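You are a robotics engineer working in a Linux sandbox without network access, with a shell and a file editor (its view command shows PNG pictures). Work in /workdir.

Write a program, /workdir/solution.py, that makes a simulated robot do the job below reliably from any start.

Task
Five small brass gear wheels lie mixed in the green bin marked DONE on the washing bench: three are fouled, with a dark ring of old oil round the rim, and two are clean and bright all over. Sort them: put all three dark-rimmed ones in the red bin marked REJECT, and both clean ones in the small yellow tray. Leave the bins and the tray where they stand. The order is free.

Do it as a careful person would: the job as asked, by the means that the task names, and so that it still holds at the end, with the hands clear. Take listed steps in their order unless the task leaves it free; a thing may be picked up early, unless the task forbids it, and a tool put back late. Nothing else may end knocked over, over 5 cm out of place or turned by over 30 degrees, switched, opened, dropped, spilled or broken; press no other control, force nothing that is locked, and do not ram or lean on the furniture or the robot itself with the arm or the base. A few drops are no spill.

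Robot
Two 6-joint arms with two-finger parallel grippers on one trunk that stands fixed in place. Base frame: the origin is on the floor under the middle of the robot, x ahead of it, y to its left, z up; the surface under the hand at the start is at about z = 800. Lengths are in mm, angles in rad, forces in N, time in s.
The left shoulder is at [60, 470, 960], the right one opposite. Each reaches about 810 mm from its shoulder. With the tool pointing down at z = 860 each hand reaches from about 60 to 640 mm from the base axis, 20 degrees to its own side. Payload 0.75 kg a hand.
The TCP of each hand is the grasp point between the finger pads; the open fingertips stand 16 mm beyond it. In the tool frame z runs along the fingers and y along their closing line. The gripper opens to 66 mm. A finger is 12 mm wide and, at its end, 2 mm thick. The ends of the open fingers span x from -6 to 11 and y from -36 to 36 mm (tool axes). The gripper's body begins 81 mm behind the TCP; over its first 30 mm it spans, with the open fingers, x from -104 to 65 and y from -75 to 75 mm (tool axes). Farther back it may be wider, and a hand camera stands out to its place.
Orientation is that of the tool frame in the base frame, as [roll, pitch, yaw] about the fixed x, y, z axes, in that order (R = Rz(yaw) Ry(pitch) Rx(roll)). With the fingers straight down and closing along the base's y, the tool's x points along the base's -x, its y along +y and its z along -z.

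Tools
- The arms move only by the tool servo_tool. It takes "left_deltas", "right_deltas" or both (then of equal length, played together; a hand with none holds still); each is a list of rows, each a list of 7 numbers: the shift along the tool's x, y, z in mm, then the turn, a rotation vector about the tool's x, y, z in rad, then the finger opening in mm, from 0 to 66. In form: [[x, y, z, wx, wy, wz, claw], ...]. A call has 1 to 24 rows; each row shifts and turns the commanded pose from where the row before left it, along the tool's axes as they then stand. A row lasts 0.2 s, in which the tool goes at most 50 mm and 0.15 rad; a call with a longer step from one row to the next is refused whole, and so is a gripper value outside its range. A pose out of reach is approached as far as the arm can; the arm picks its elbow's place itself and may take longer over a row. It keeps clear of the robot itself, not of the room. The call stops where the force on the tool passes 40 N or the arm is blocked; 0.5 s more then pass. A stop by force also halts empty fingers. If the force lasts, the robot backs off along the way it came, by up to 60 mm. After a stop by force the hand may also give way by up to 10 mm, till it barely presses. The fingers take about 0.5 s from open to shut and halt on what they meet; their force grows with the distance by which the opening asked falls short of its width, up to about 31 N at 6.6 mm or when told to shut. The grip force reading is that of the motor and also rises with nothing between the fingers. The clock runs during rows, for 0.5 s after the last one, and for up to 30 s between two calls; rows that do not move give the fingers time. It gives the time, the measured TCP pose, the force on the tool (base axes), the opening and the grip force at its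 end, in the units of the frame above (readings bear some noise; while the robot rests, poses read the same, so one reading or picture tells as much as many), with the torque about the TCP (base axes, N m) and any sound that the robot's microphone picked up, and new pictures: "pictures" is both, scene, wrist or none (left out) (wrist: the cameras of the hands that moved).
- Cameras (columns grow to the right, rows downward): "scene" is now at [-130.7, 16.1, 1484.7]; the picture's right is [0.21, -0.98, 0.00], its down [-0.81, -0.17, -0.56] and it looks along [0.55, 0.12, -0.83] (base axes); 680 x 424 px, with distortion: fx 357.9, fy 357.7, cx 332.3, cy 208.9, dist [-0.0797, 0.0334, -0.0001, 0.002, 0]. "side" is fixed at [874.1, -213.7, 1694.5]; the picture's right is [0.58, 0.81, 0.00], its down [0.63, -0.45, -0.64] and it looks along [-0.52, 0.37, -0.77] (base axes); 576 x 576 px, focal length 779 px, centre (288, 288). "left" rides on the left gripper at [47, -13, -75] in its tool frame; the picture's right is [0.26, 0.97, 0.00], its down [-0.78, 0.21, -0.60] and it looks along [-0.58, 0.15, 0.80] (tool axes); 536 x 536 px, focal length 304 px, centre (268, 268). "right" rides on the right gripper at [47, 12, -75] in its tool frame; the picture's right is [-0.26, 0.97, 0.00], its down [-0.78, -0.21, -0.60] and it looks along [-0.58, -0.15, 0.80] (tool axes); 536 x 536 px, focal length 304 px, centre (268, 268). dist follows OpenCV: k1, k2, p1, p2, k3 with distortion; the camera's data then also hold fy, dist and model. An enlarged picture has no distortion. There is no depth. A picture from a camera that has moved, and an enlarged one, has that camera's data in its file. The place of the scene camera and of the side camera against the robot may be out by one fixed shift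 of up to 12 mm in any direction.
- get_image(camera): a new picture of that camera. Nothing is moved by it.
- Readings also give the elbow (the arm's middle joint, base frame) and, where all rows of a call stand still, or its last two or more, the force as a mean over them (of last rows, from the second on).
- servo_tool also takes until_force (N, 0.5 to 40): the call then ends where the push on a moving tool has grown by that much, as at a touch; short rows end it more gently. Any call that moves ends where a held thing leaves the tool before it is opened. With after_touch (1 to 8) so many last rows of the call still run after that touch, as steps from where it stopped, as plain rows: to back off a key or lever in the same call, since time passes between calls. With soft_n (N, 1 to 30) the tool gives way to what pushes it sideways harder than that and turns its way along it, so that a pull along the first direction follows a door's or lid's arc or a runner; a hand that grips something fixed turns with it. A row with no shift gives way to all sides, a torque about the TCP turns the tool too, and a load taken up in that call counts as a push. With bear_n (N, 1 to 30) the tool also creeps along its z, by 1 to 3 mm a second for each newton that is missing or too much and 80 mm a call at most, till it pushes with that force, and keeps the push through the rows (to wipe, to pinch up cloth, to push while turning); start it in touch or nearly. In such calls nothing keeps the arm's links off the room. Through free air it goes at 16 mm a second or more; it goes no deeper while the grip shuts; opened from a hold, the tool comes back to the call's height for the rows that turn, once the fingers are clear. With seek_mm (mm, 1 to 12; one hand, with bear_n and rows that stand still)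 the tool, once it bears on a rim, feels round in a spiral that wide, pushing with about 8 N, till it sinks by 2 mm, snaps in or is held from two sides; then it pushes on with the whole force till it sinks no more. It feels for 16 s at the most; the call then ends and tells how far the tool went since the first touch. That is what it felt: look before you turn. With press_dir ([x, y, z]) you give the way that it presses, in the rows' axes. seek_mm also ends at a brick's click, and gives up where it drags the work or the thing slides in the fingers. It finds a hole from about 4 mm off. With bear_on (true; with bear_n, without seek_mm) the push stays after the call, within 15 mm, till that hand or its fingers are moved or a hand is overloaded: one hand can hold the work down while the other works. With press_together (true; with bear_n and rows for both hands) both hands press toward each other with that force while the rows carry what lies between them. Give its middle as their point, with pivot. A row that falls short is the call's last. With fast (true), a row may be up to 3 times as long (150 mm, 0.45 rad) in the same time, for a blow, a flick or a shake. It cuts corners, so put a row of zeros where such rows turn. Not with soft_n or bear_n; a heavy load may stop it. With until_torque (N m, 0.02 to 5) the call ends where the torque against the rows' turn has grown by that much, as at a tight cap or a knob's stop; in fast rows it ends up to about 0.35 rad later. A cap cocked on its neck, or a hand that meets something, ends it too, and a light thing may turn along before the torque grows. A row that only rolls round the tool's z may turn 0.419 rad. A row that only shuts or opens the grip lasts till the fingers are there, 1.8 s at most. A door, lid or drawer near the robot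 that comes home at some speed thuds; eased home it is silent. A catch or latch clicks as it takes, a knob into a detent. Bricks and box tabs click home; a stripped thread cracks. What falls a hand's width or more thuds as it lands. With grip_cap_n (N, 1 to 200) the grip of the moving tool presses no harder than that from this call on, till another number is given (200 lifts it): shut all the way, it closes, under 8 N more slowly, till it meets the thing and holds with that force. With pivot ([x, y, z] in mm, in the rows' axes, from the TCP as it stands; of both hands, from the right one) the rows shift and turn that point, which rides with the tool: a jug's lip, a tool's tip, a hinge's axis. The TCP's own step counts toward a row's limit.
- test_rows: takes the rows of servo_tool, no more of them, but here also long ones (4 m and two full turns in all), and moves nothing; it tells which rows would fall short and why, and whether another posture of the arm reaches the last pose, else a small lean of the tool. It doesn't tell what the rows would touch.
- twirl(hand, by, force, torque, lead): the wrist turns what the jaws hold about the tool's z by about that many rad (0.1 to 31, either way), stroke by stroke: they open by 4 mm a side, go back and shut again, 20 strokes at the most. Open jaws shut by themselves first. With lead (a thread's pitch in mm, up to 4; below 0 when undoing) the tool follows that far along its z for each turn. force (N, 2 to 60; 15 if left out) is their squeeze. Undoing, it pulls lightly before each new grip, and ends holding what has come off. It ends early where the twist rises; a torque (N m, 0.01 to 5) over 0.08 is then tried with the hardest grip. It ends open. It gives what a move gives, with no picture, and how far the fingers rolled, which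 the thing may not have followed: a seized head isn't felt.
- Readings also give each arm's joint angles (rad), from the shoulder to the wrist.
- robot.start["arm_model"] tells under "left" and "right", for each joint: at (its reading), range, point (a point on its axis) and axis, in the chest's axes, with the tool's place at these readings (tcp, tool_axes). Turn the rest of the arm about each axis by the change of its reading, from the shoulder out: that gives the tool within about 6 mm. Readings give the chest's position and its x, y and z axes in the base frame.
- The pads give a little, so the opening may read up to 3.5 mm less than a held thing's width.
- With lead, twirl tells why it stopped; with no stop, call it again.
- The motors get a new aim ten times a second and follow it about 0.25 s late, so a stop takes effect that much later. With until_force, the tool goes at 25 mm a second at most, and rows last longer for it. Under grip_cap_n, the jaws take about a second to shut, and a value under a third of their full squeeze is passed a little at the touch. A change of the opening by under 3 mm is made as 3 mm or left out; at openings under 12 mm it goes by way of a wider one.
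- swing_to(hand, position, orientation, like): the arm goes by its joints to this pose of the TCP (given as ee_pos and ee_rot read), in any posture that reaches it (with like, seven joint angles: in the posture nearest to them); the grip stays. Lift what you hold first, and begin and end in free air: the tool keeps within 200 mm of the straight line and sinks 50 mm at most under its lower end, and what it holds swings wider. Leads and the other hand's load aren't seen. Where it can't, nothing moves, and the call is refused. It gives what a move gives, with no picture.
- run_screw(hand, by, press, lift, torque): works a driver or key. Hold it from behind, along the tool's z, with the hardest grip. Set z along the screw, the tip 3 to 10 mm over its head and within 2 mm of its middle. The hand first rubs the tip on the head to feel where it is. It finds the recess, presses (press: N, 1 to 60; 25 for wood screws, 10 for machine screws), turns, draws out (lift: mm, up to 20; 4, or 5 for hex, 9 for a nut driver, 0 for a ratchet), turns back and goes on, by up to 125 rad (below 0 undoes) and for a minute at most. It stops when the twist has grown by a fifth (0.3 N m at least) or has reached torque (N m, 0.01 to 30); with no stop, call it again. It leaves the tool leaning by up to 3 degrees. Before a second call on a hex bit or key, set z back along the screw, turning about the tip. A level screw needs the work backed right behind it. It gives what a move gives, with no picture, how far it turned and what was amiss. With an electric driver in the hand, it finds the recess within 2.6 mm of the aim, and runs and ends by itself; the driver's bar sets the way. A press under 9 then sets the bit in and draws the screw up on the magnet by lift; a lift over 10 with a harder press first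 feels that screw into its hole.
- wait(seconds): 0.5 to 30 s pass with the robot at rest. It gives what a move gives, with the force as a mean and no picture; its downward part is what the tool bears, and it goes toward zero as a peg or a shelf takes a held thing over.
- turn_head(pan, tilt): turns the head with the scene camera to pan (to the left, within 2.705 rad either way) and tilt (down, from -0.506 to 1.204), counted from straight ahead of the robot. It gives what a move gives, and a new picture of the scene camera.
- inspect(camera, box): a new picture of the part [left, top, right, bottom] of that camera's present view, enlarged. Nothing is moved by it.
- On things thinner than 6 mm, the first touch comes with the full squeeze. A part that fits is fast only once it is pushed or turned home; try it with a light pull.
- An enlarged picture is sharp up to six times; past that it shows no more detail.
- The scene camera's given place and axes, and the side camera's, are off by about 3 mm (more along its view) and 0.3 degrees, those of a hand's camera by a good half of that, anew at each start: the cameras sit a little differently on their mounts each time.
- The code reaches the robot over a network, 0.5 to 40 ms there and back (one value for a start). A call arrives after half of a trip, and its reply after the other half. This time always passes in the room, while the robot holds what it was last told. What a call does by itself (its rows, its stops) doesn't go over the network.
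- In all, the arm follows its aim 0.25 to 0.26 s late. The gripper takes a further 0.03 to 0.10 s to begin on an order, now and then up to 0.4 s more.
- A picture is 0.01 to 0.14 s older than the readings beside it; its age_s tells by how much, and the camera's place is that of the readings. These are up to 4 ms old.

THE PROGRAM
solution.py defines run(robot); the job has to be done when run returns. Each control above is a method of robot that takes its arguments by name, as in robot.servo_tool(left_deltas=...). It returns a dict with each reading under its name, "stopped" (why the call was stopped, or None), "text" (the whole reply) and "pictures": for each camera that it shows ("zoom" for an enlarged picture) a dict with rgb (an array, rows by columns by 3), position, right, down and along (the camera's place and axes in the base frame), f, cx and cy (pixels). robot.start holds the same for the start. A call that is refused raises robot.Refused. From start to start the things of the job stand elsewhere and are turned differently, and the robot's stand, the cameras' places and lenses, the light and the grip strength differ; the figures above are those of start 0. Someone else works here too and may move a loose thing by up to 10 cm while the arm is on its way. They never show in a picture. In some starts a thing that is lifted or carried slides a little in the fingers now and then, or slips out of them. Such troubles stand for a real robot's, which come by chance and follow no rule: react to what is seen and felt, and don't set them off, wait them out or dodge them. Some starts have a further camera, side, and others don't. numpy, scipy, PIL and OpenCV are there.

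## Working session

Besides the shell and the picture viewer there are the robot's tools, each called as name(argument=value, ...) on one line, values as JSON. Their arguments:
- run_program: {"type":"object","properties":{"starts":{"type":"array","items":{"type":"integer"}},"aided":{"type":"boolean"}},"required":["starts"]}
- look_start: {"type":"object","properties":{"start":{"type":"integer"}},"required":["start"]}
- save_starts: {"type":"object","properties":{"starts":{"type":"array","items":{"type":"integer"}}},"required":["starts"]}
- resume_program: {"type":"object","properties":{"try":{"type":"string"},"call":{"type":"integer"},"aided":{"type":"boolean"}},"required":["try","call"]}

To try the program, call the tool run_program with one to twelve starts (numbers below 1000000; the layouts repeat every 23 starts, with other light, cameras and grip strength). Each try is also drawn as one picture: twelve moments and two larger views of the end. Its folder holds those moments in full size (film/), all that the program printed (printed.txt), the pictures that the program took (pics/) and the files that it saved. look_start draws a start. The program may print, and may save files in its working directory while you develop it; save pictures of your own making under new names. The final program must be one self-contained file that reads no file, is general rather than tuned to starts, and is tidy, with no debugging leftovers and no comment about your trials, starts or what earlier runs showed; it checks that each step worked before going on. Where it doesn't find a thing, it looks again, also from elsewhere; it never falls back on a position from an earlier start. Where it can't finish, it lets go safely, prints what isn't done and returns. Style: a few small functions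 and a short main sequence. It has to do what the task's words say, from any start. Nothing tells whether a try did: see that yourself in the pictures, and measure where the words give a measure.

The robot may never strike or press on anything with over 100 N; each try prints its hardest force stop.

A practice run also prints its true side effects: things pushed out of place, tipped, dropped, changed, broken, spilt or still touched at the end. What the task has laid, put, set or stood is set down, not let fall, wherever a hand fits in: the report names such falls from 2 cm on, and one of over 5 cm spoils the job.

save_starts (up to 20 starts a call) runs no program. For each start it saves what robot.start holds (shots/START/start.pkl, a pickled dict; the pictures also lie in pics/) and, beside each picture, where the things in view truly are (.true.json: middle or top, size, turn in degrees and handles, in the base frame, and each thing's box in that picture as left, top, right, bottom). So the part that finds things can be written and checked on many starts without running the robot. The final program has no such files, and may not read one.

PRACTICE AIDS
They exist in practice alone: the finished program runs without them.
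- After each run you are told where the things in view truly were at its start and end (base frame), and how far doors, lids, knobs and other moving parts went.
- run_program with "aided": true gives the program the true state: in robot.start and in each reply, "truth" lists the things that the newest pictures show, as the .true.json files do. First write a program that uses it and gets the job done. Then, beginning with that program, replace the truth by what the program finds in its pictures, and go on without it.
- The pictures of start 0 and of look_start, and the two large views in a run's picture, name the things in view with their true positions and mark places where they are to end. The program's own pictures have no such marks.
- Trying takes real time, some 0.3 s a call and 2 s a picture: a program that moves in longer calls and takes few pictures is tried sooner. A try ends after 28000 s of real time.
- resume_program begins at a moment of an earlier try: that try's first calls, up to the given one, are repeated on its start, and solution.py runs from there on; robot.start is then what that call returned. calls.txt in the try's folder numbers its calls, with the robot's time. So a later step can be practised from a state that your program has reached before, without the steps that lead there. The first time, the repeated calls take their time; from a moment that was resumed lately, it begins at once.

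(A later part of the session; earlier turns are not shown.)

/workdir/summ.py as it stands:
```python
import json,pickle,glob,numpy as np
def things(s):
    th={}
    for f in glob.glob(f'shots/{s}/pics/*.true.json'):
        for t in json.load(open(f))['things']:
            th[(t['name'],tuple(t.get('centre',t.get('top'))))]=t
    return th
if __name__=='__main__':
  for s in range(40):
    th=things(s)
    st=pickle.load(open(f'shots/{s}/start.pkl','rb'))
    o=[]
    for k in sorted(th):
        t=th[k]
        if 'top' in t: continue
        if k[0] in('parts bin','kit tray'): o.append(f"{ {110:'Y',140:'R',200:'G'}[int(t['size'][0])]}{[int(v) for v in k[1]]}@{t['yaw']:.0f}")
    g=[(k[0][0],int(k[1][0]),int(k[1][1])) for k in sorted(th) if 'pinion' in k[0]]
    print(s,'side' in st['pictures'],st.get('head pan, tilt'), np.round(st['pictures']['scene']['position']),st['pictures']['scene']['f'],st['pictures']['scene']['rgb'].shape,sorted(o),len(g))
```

View /workdir/pics/m_a.png

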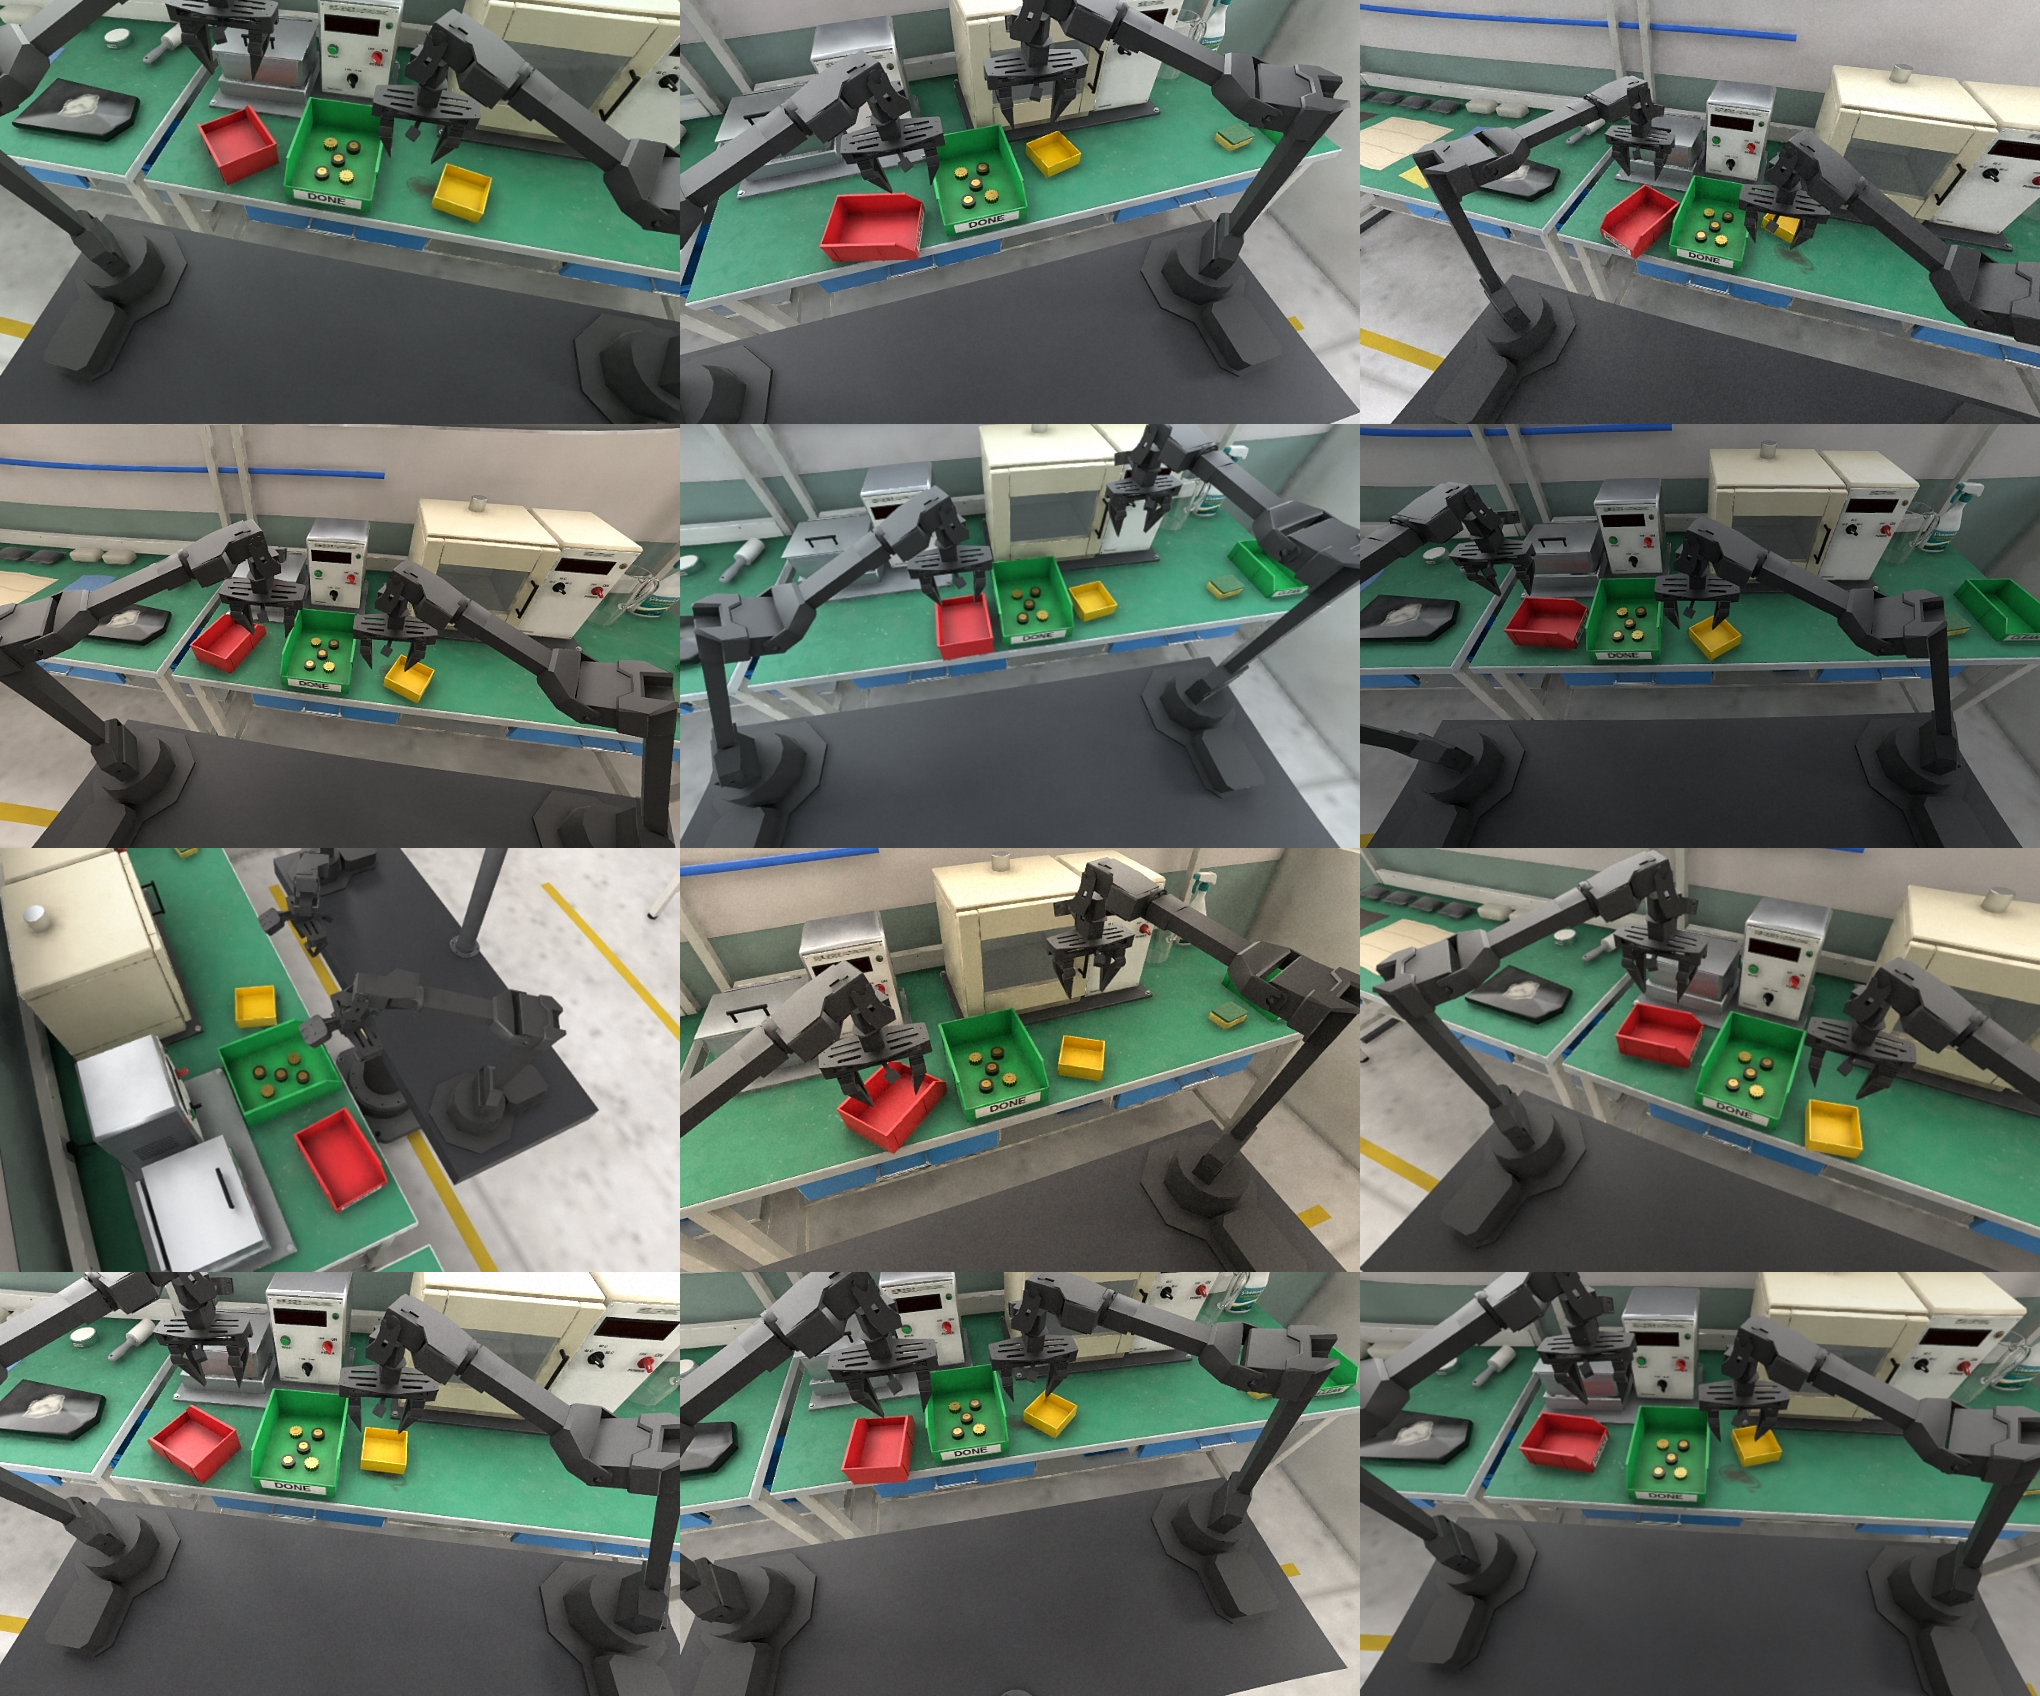

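View /workdir/pics/m_b.png

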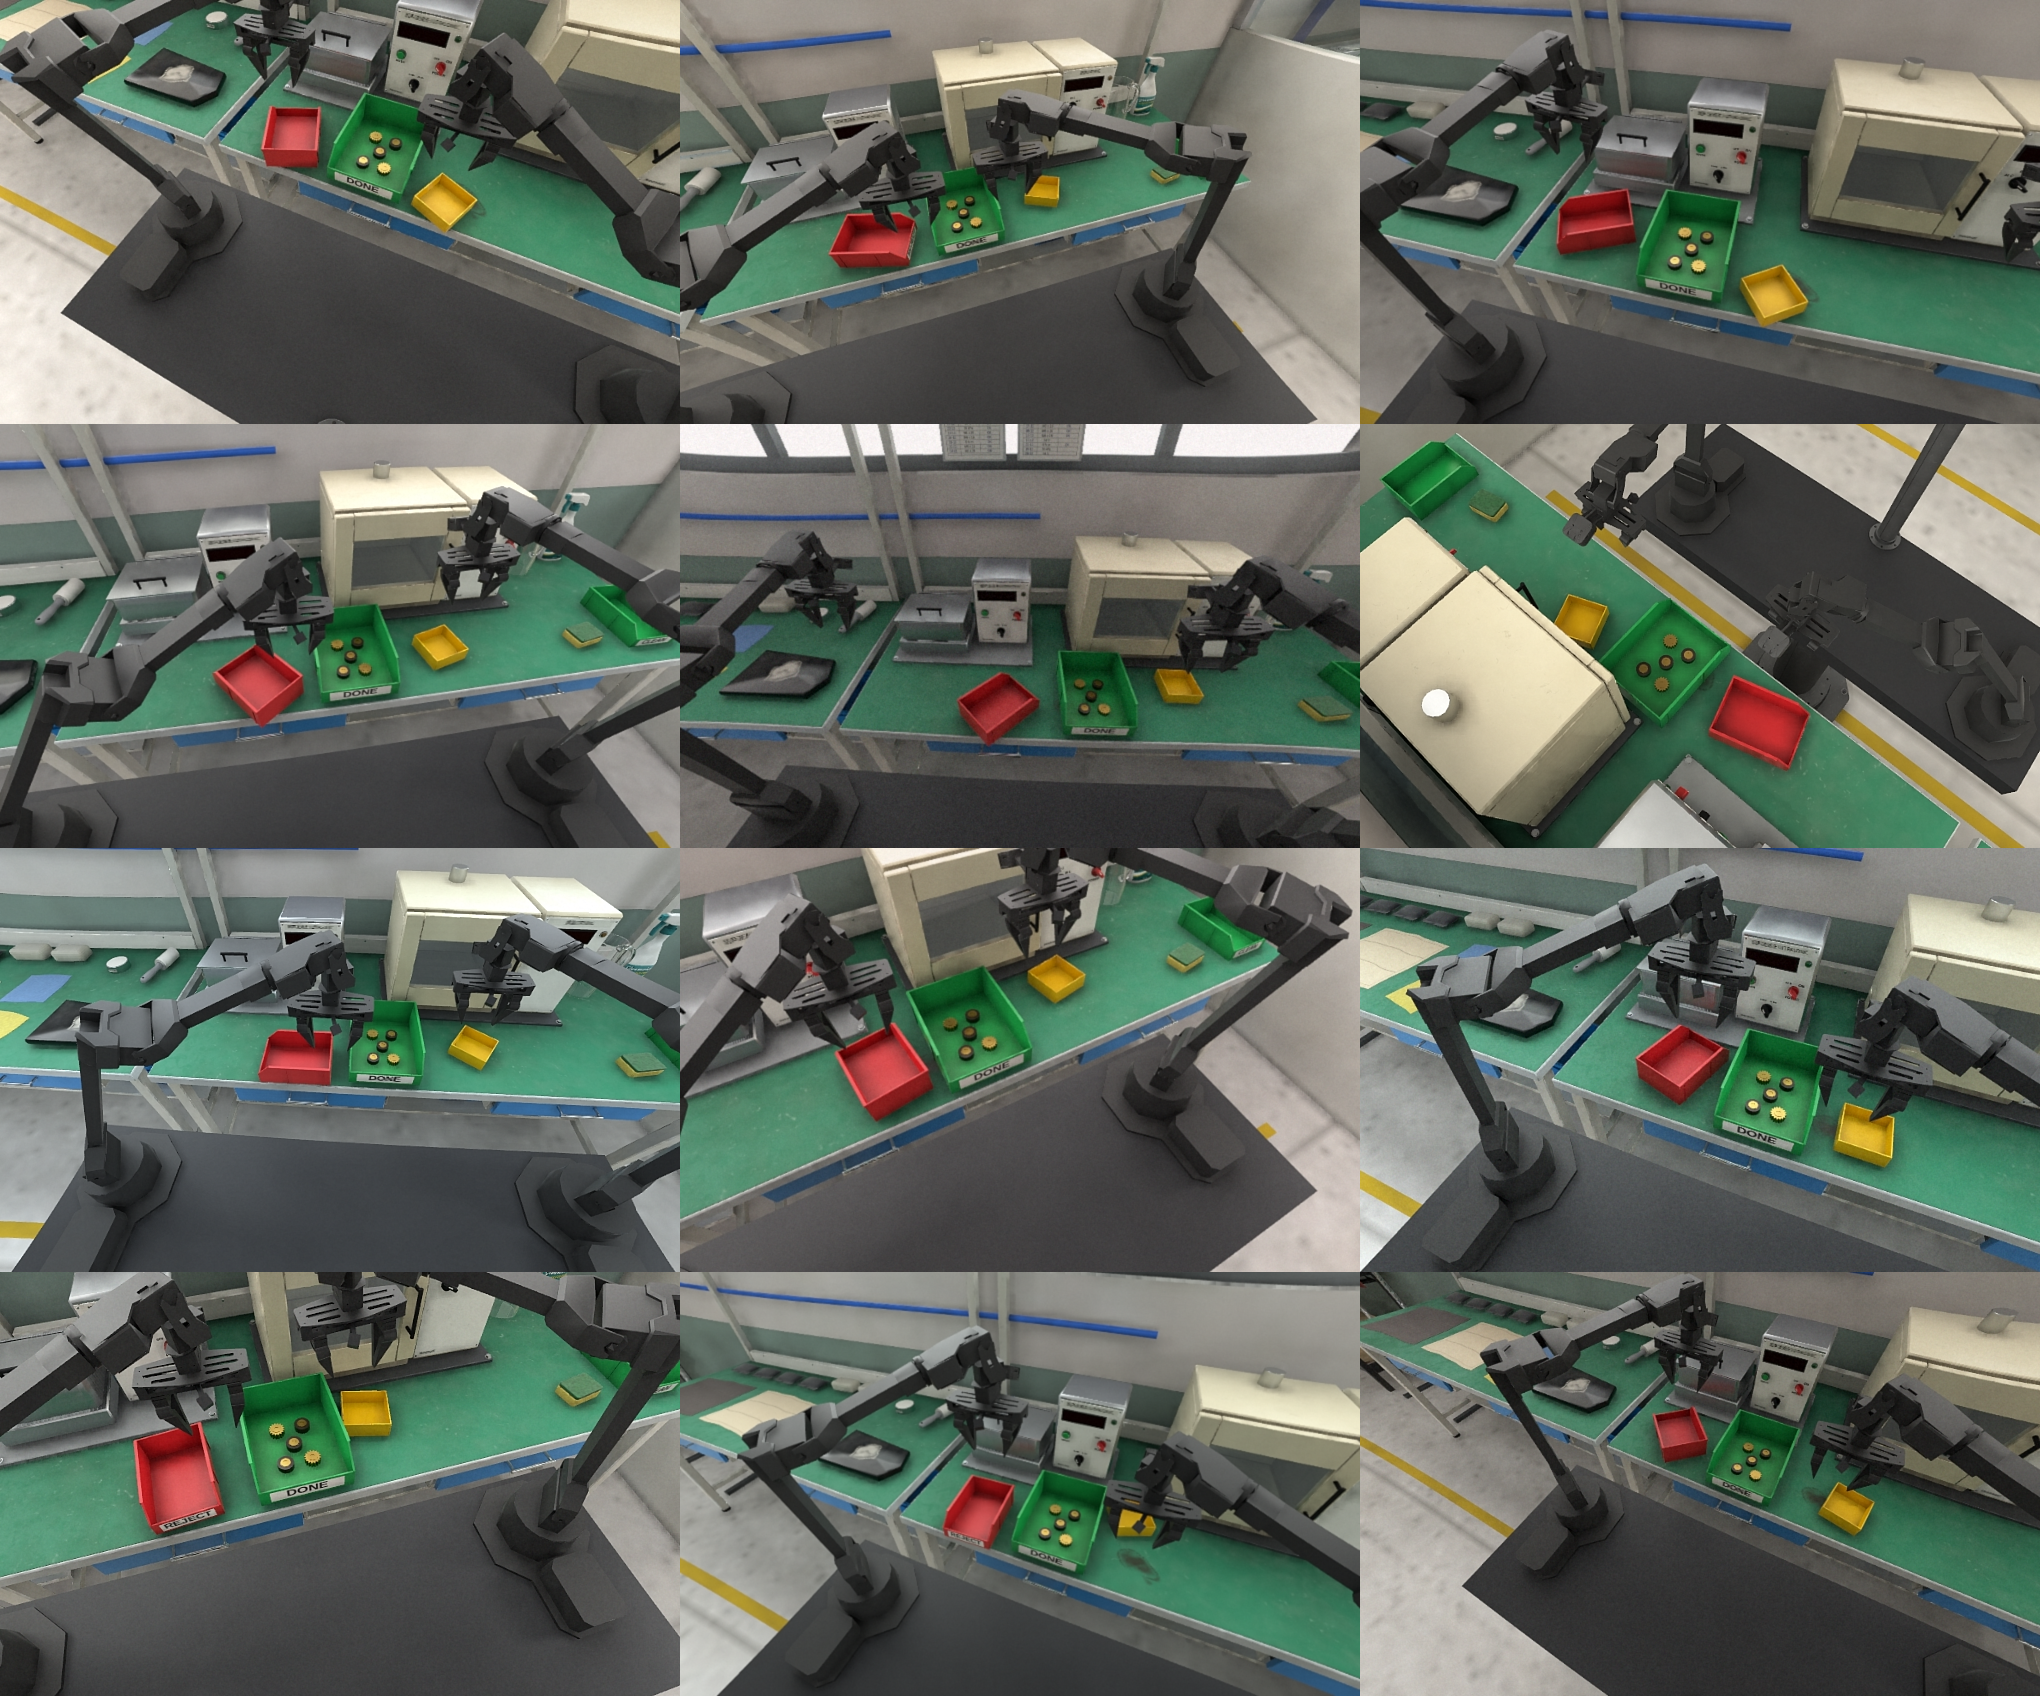

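```bash
cd /workdir; python3 -c "
from PIL import Image
W=Image.new('RGB',(536*4,536*3))
for i,s in enumerate([0,1,2,5,7,16]):
    W.paste(Image.open(f'shots/{s}/pics/000_left.png'),((i%2)*1072,(i//2)*536))
    W.paste(Image.open(f'shots/{s}/pics/000_right.png'),((i%2)*1072+536,(i//2)*536))
W.save(f'pics/m_w.png')
W=Image.new('RGB',(576*4,576*3))
for i,s in enumerate(range(12)):
    W.paste(Image.open(f'shots/{s}/pics/000_side.png'),((i%4)*576,(i//4)*576))
W.save(f'pics/m_s.png')
"; python3 - <<'E'
import sys; sys.path.insert(0,'/workdir')
import os; os.chdir('/workdir')
from summ import things
seen={}
for s in range(40):
    th=things(s)
    G=[k[1] for k,t in th.items() if k[0]=='parts bin' and t['size'][0]==200][0]
    print(s,G,[(k[0][0],int(k[1][0]-G[0]),int(k[1][1]-G[1])) for k in sorted(th) if 'pinion' in k[0]],[(k[0][:14],k[1],th[k].get('handles')) for k in sorted(th) if 'door' in k[0] or 'switch' in k[0]])
E
```

```text
0 (455.0, 131.0, 845.0) [('b', -50, -30), ('b', 50, 30), ('o', -50, 30), ('o', 0, 0), ('o', 50, -30)] [('ultrasonic cle', (686.0, 80.0, 957.0), [[678.0, 80.0, 957.0]])]
1 (455.0, -88.0, 845.0) [('b', -50, -30), ('b', 50, 30), ('o', -50, 30), ('o', 0, 0), ('o', 50, -30)] [('drying cabinet', (628.0, -311.0, 1000.0), [[584.0, -455.0, 1000.0]]), ('ultrasonic cle', (686.0, 80.0, 957.0), [[678.0, 80.0, 957.0]])]
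2 (505.0, 138.0, 845.0) [('b', -50, -30), ('b', 50, 30), ('o', -50, 30), ('o', 0, 0), ('o', 50, -30)] [('ultrasonic cle', (736.0, 80.0, 957.0), [[728.0, 80.0, 957.0]])]
3 (505.0, 141.0, 845.0) [('b', -50, -30), ('b', 50, 30), ('o', -50, 30), ('o', 0, 0), ('o', 50, -30)] []
4 (455.0, -163.0, 845.0) [('b', -50, -30), ('b', 50, 30), ('o', -50, 30), ('o', 0, 0), ('o', 50, -30)] [('drying cabinet', (628.0, -261.0, 1000.0), [[584.0, -405.0, 1000.0]]), ('ultrasonic cle', (686.0, 130.0, 957.0), [[678.0, 130.0, 957.0]])]
5 (505.0, 183.0, 845.0) [('b', -50, -30), ('b', 50, 30), ('o', -50, 30), ('o', 0, 0), ('o', 50, -30)] []
6 (455.0, 161.0, 845.0) [('b', -50, -30), ('b', 50, 30), ('o', -50, 30), ('o', 0, 0), ('o', 50, -30)] [('drying cabinet', (628.0, -261.0, 1000.0), [[584.0, -405.0, 1000.0]]), ('ultrasonic cle', (686.0, 130.0, 957.0), [[678.0, 130.0, 957.0]])]
7 (505.0, -197.0, 845.0) [('b', -50, -30), ('b', 50, 30), ('o', -50, 30), ('o', 0, 0), ('o', 50, -30)] [('drying cabinet', (678.0, -361.0, 1000.0), [[634.0, -505.0, 1000.0]])]
8 (455.0, 116.0, 845.0) [('b', -50, -30), ('b', 50, 30), ('o', -50, 30), ('o', 0, 0), ('o', 50, -30)] [('drying cabinet', (628.0, -311.0, 1000.0), [[584.0, -455.0, 1000.0]]), ('ultrasonic cle', (686.0, 80.0, 957.0), [[678.0, 80.0, 957.0]])]
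9 (405.0, 160.0, 845.0) [('b', -50, -30), ('b', 50, 30), ('o', -50, 30), ('o', 0, 0), ('o', 50, -30)] [('drying cabinet', (578.0, -261.0, 1000.0), [[534.0, -405.0, 1000.0]]), ('ultrasonic cle', (636.0, 130.0, 957.0), [[628.0, 130.0, 957.0]])]
10 (505.0, 11.0, 845.0) [('b', -50, -30), ('b', 50, 30), ('o', -50, 30), ('o', 0, 0), ('o', 50, -30)] [('drying cabinet', (678.0, -361.0, 1000.0), [[634.0, -505.0, 1000.0]]), ('ultrasonic cle', (736.0, 30.0, 957.0), [[728.0, 30.0, 957.0]])]
11 (405.0, 91.0, 845.0) [('b', -50, -30), ('b', 50, 30), ('o', -50, 30), ('o', 0, 0), ('o', 50, -30)] [('drying cabinet', (578.0, -311.0, 1000.0), [[534.0, -455.0, 1000.0]]), ('ultrasonic cle', (636.0, 80.0, 957.0), [[628.0, 80.0, 957.0]])]
12 (455.0, 154.0, 845.0) [('b', -50, -30), ('b', 50, 30), ('o', -50, 30), ('o', 0, 0), ('o', 50, -30)] [('ultrasonic cle', (686.0, 80.0, 957.0), [[678.0, 80.0, 957.0]])]
13 (505.0, -64.0, 845.0) [('b', -50, -30), ('b', 50, 30), ('o', -50, 30), ('o', 0, 0), ('o', 50, -30)] [('drying cabinet', (678.0, -261.0, 1000.0), [[634.0, -405.0, 1000.0]])]
14 (455.0, 163.0, 845.0) [('b', -50, -30), ('b', 50, 30), ('o', -50, 30), ('o', 0, 0), ('o', 50, -30)] [('drying cabinet', (628.0, -311.0, 1000.0), [[584.0, -455.0, 1000.0]])]
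15 (455.0, -151.0, 845.0) [('b', -50, -30), ('b', 50, 30), ('o', -50, 30), ('o', 0, 0), ('o', 50, -30)] [('drying cabinet', (628.0, -311.0, 1000.0), [[584.0, -455.0, 1000.0]]), ('drying cabinet', (636.0, -665.0, 1025.0), [[628.0, -665.0, 1025.0]]), ('ultrasonic cle', (686.0, 80.0, 957.0), [[678.0, 80.0, 957.0]])]
16 (455.0, -214.0, 845.0) [('b', -50, -30), ('b', 50, 30), ('o', -50, 30), ('o', 0, 0), ('o', 50, -30)] [('drying cabinet', (628.0, -361.0, 1000.0), [[584.0, -505.0, 1000.0]])]
17 (455.0, -218.0, 845.0) [('b', -50, -30), ('b', 50, 30), ('o', -50, 30), ('o', 0, 0), ('o', 50, -30)] [('drying cabinet', (628.0, -361.0, 1000.0), [[584.0, -505.0, 1000.0]]), ('drying cabinet', (636.0, -715.0, 1025.0), [[628.0, -715.0, 1025.0]]), ('ultrasonic cle', (686.0, 30.0, 957.0), [[678.0, 30.0, 957.0]])]
18 (505.0, -102.0, 845.0) [('b', -50, -30), ('b', 50, 30), ('o', -50, 30), ('o', 0, 0), ('o', 50, -30)] [('drying cabinet', (678.0, -311.0, 1000.0), [[634.0, -455.0, 1000.0]])]
19 (405.0, -201.0, 845.0) [('b', -50, -30), ('b', 50, 30), ('o', -50, 30), ('o', 0, 0), ('o', 50, -30)] [('drying cabinet', (578.0, -311.0, 1000.0), [[534.0, -455.0, 1000.0]]), ('drying cabinet', (586.0, -665.0, 1025.0), [[578.0, -665.0, 1025.0]]), ('ultrasonic cle', (636.0, 80.0, 957.0), [[628.0, 80.0, 957.0]])]
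20 (455.0, 62.0, 845.0) [('b', -50, -30), ('b', 50, 30), ('o', -50, 30), ('o', 0, 0), ('o', 50, -30)] [('drying cabinet', (628.0, -311.0, 1000.0), [[584.0, -455.0, 1000.0]]), ('ultrasonic cle', (686.0, 80.0, 957.0), [[678.0, 80.0, 957.0]])]
21 (405.0, -88.0, 845.0) [('b', -50, -30), ('b', 50, 30), ('o', -50, 30), ('o', 0, 0), ('o', 50, -30)] [('drying cabinet', (578.0, -261.0, 1000.0), [[534.0, -405.0, 1000.0]]), ('ultrasonic cle', (636.0, 130.0, 957.0), [[628.0, 130.0, 957.0]])]
22 (455.0, 129.0, 845.0) [('b', -50, -30), ('b', 50, 30), ('o', -50, 30), ('o', 0, 0), ('o', 50, -30)] [('drying cabinet', (628.0, -311.0, 1000.0), [[584.0, -455.0, 1000.0]]), ('ultrasonic cle', (686.0, 80.0, 957.0), [[678.0, 80.0, 957.0]])]
23 (455.0, 131.0, 845.0) [('b', -50, -30), ('b', 50, 30), ('o', -50, 30), ('o', 0, 0), ('o', 50, -30)] [('drying cabinet', (628.0, -311.0, 1000.0), [[584.0, -455.0, 1000.0]]), ('ultrasonic cle', (686.0, 80.0, 957.0), [[678.0, 80.0, 957.0]])]
24 (455.0, -88.0, 845.0) [('b', -50, -30), ('b', 50, 30), ('o', -50, 30), ('o', 0, 0), ('o', 50, -30)] [('drying cabinet', (628.0, -311.0, 1000.0), [[584.0, -455.0, 1000.0]]), ('drying cabinet', (636.0, -665.0, 1025.0), [[628.0, -665.0, 1025.0]]), ('ultrasonic cle', (686.0, 80.0, 957.0), [[678.0, 80.0, 957.0]])]
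25 (505.0, 138.0, 845.0) [('b', -50, -30), ('b', 50, 30), ('o', -50, 30), ('o', 0, 0), ('o', 50, -30)] []
26 (505.0, 141.0, 845.0) [('b', -50, -30), ('b', 50, 30), ('o', -50, 30), ('o', 0, 0), ('o', 50, -30)] [('ultrasonic cle', (736.0, 80.0, 957.0), [[728.0, 80.0, 957.0]])]
27 (455.0, -163.0, 845.0) [('b', -50, -30), ('b', 50, 30), ('o', -50, 30), ('o', 0, 0), ('o', 50, -30)] [('drying cabinet', (628.0, -261.0, 1000.0), [[584.0, -405.0, 1000.0]]), ('ultrasonic cle', (686.0, 130.0, 957.0), [[678.0, 130.0, 957.0]])]
28 (505.0, 183.0, 845.0) [('b', -50, -30), ('b', 50, 30), ('o', -50, 30), ('o', 0, 0), ('o', 50, -30)] []
29 (455.0, 161.0, 845.0) [('b', -50, -30), ('b', 50, 30), ('o', -50, 30), ('o', 0, 0), ('o', 50, -30)] [('drying cabinet', (628.0, -261.0, 1000.0), [[584.0, -405.0, 1000.0]]), ('ultrasonic cle', (686.0, 130.0, 957.0), [[678.0, 130.0, 957.0]])]
30 (505.0, -197.0, 845.0) [('b', -50, -30), ('b', 50, 30), ('o', -50, 30), ('o', 0, 0), ('o', 50, -30)] [('drying cabinet', (678.0, -361.0, 1000.0), [[634.0, -505.0, 1000.0]])]
31 (455.0, 116.0, 845.0) [('b', -50, -30), ('b', 50, 30), ('o', -50, 30), ('o', 0, 0), ('o', 50, -30)] [('ultrasonic cle', (686.0, 80.0, 957.0), [[678.0, 80.0, 957.0]])]
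32 (405.0, 160.0, 845.0) [('b', -50, -30), ('b', 50, 30), ('o', -50, 30), ('o', 0, 0), ('o', 50, -30)] [('drying cabinet', (578.0, -261.0, 1000.0), [[534.0, -405.0, 1000.0]]), ('ultrasonic cle', (636.0, 130.0, 957.0), [[628.0, 130.0, 957.0]])]
33 (505.0, 11.0, 845.0) [('b', -50, -30), ('b', 50, 30), ('o', -50, 30), ('o', 0, 0), ('o', 50, -30)] [('drying cabinet', (678.0, -361.0, 1000.0), [[634.0, -505.0, 1000.0]])]
34 (405.0, 91.0, 845.0) [('b', -50, -30), ('b', 50, 30), ('o', -50, 30), ('o', 0, 0), ('o', 50, -30)] [('drying cabinet', (578.0, -311.0, 1000.0), [[534.0, -455.0, 1000.0]]), ('ultrasonic cle', (636.0, 80.0, 957.0), [[628.0, 80.0, 957.0]])]
35 (455.0, 154.0, 845.0) [('b', -50, -30), ('b', 50, 30), ('o', -50, 30), ('o', 0, 0), ('o', 50, -30)] [('ultrasonic cle', (686.0, 80.0, 957.0), [[678.0, 80.0, 957.0]])]
36 (505.0, -64.0, 845.0) [('b', -50, -30), ('b', 50, 30), ('o', -50, 30), ('o', 0, 0), ('o', 50, -30)] [('drying cabinet', (678.0, -261.0, 1000.0), [[634.0, -405.0, 1000.0]])]
37 (455.0, 163.0, 845.0) [('b', -50, -30), ('b', 50, 30), ('o', -50, 30), ('o', 0, 0), ('o', 50, -30)] [('ultrasonic cle', (686.0, 80.0, 957.0), [[678.0, 80.0, 957.0]])]
38 (455.0, -151.0, 845.0) [('b', -50, -30), ('b', 50, 30), ('o', -50, 30), ('o', 0, 0), ('o', 50, -30)] [('drying cabinet', (628.0, -311.0, 1000.0), [[584.0, -455.0, 1000.0]]), ('ultrasonic cle', (686.0, 80.0, 957.0), [[678.0, 80.0, 957.0]])]
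39 (455.0, -214.0, 845.0) [('b', -50, -30), ('b', 50, 30), ('o', -50, 30), ('o', 0, 0), ('o', 50, -30)] [('drying cabinet', (628.0, -361.0, 1000.0), [[584.0, -505.0, 1000.0]]), ('ultrasonic cle', (686.0, 30.0, 957.0), [[678.0, 30.0, 957.0]])]
```

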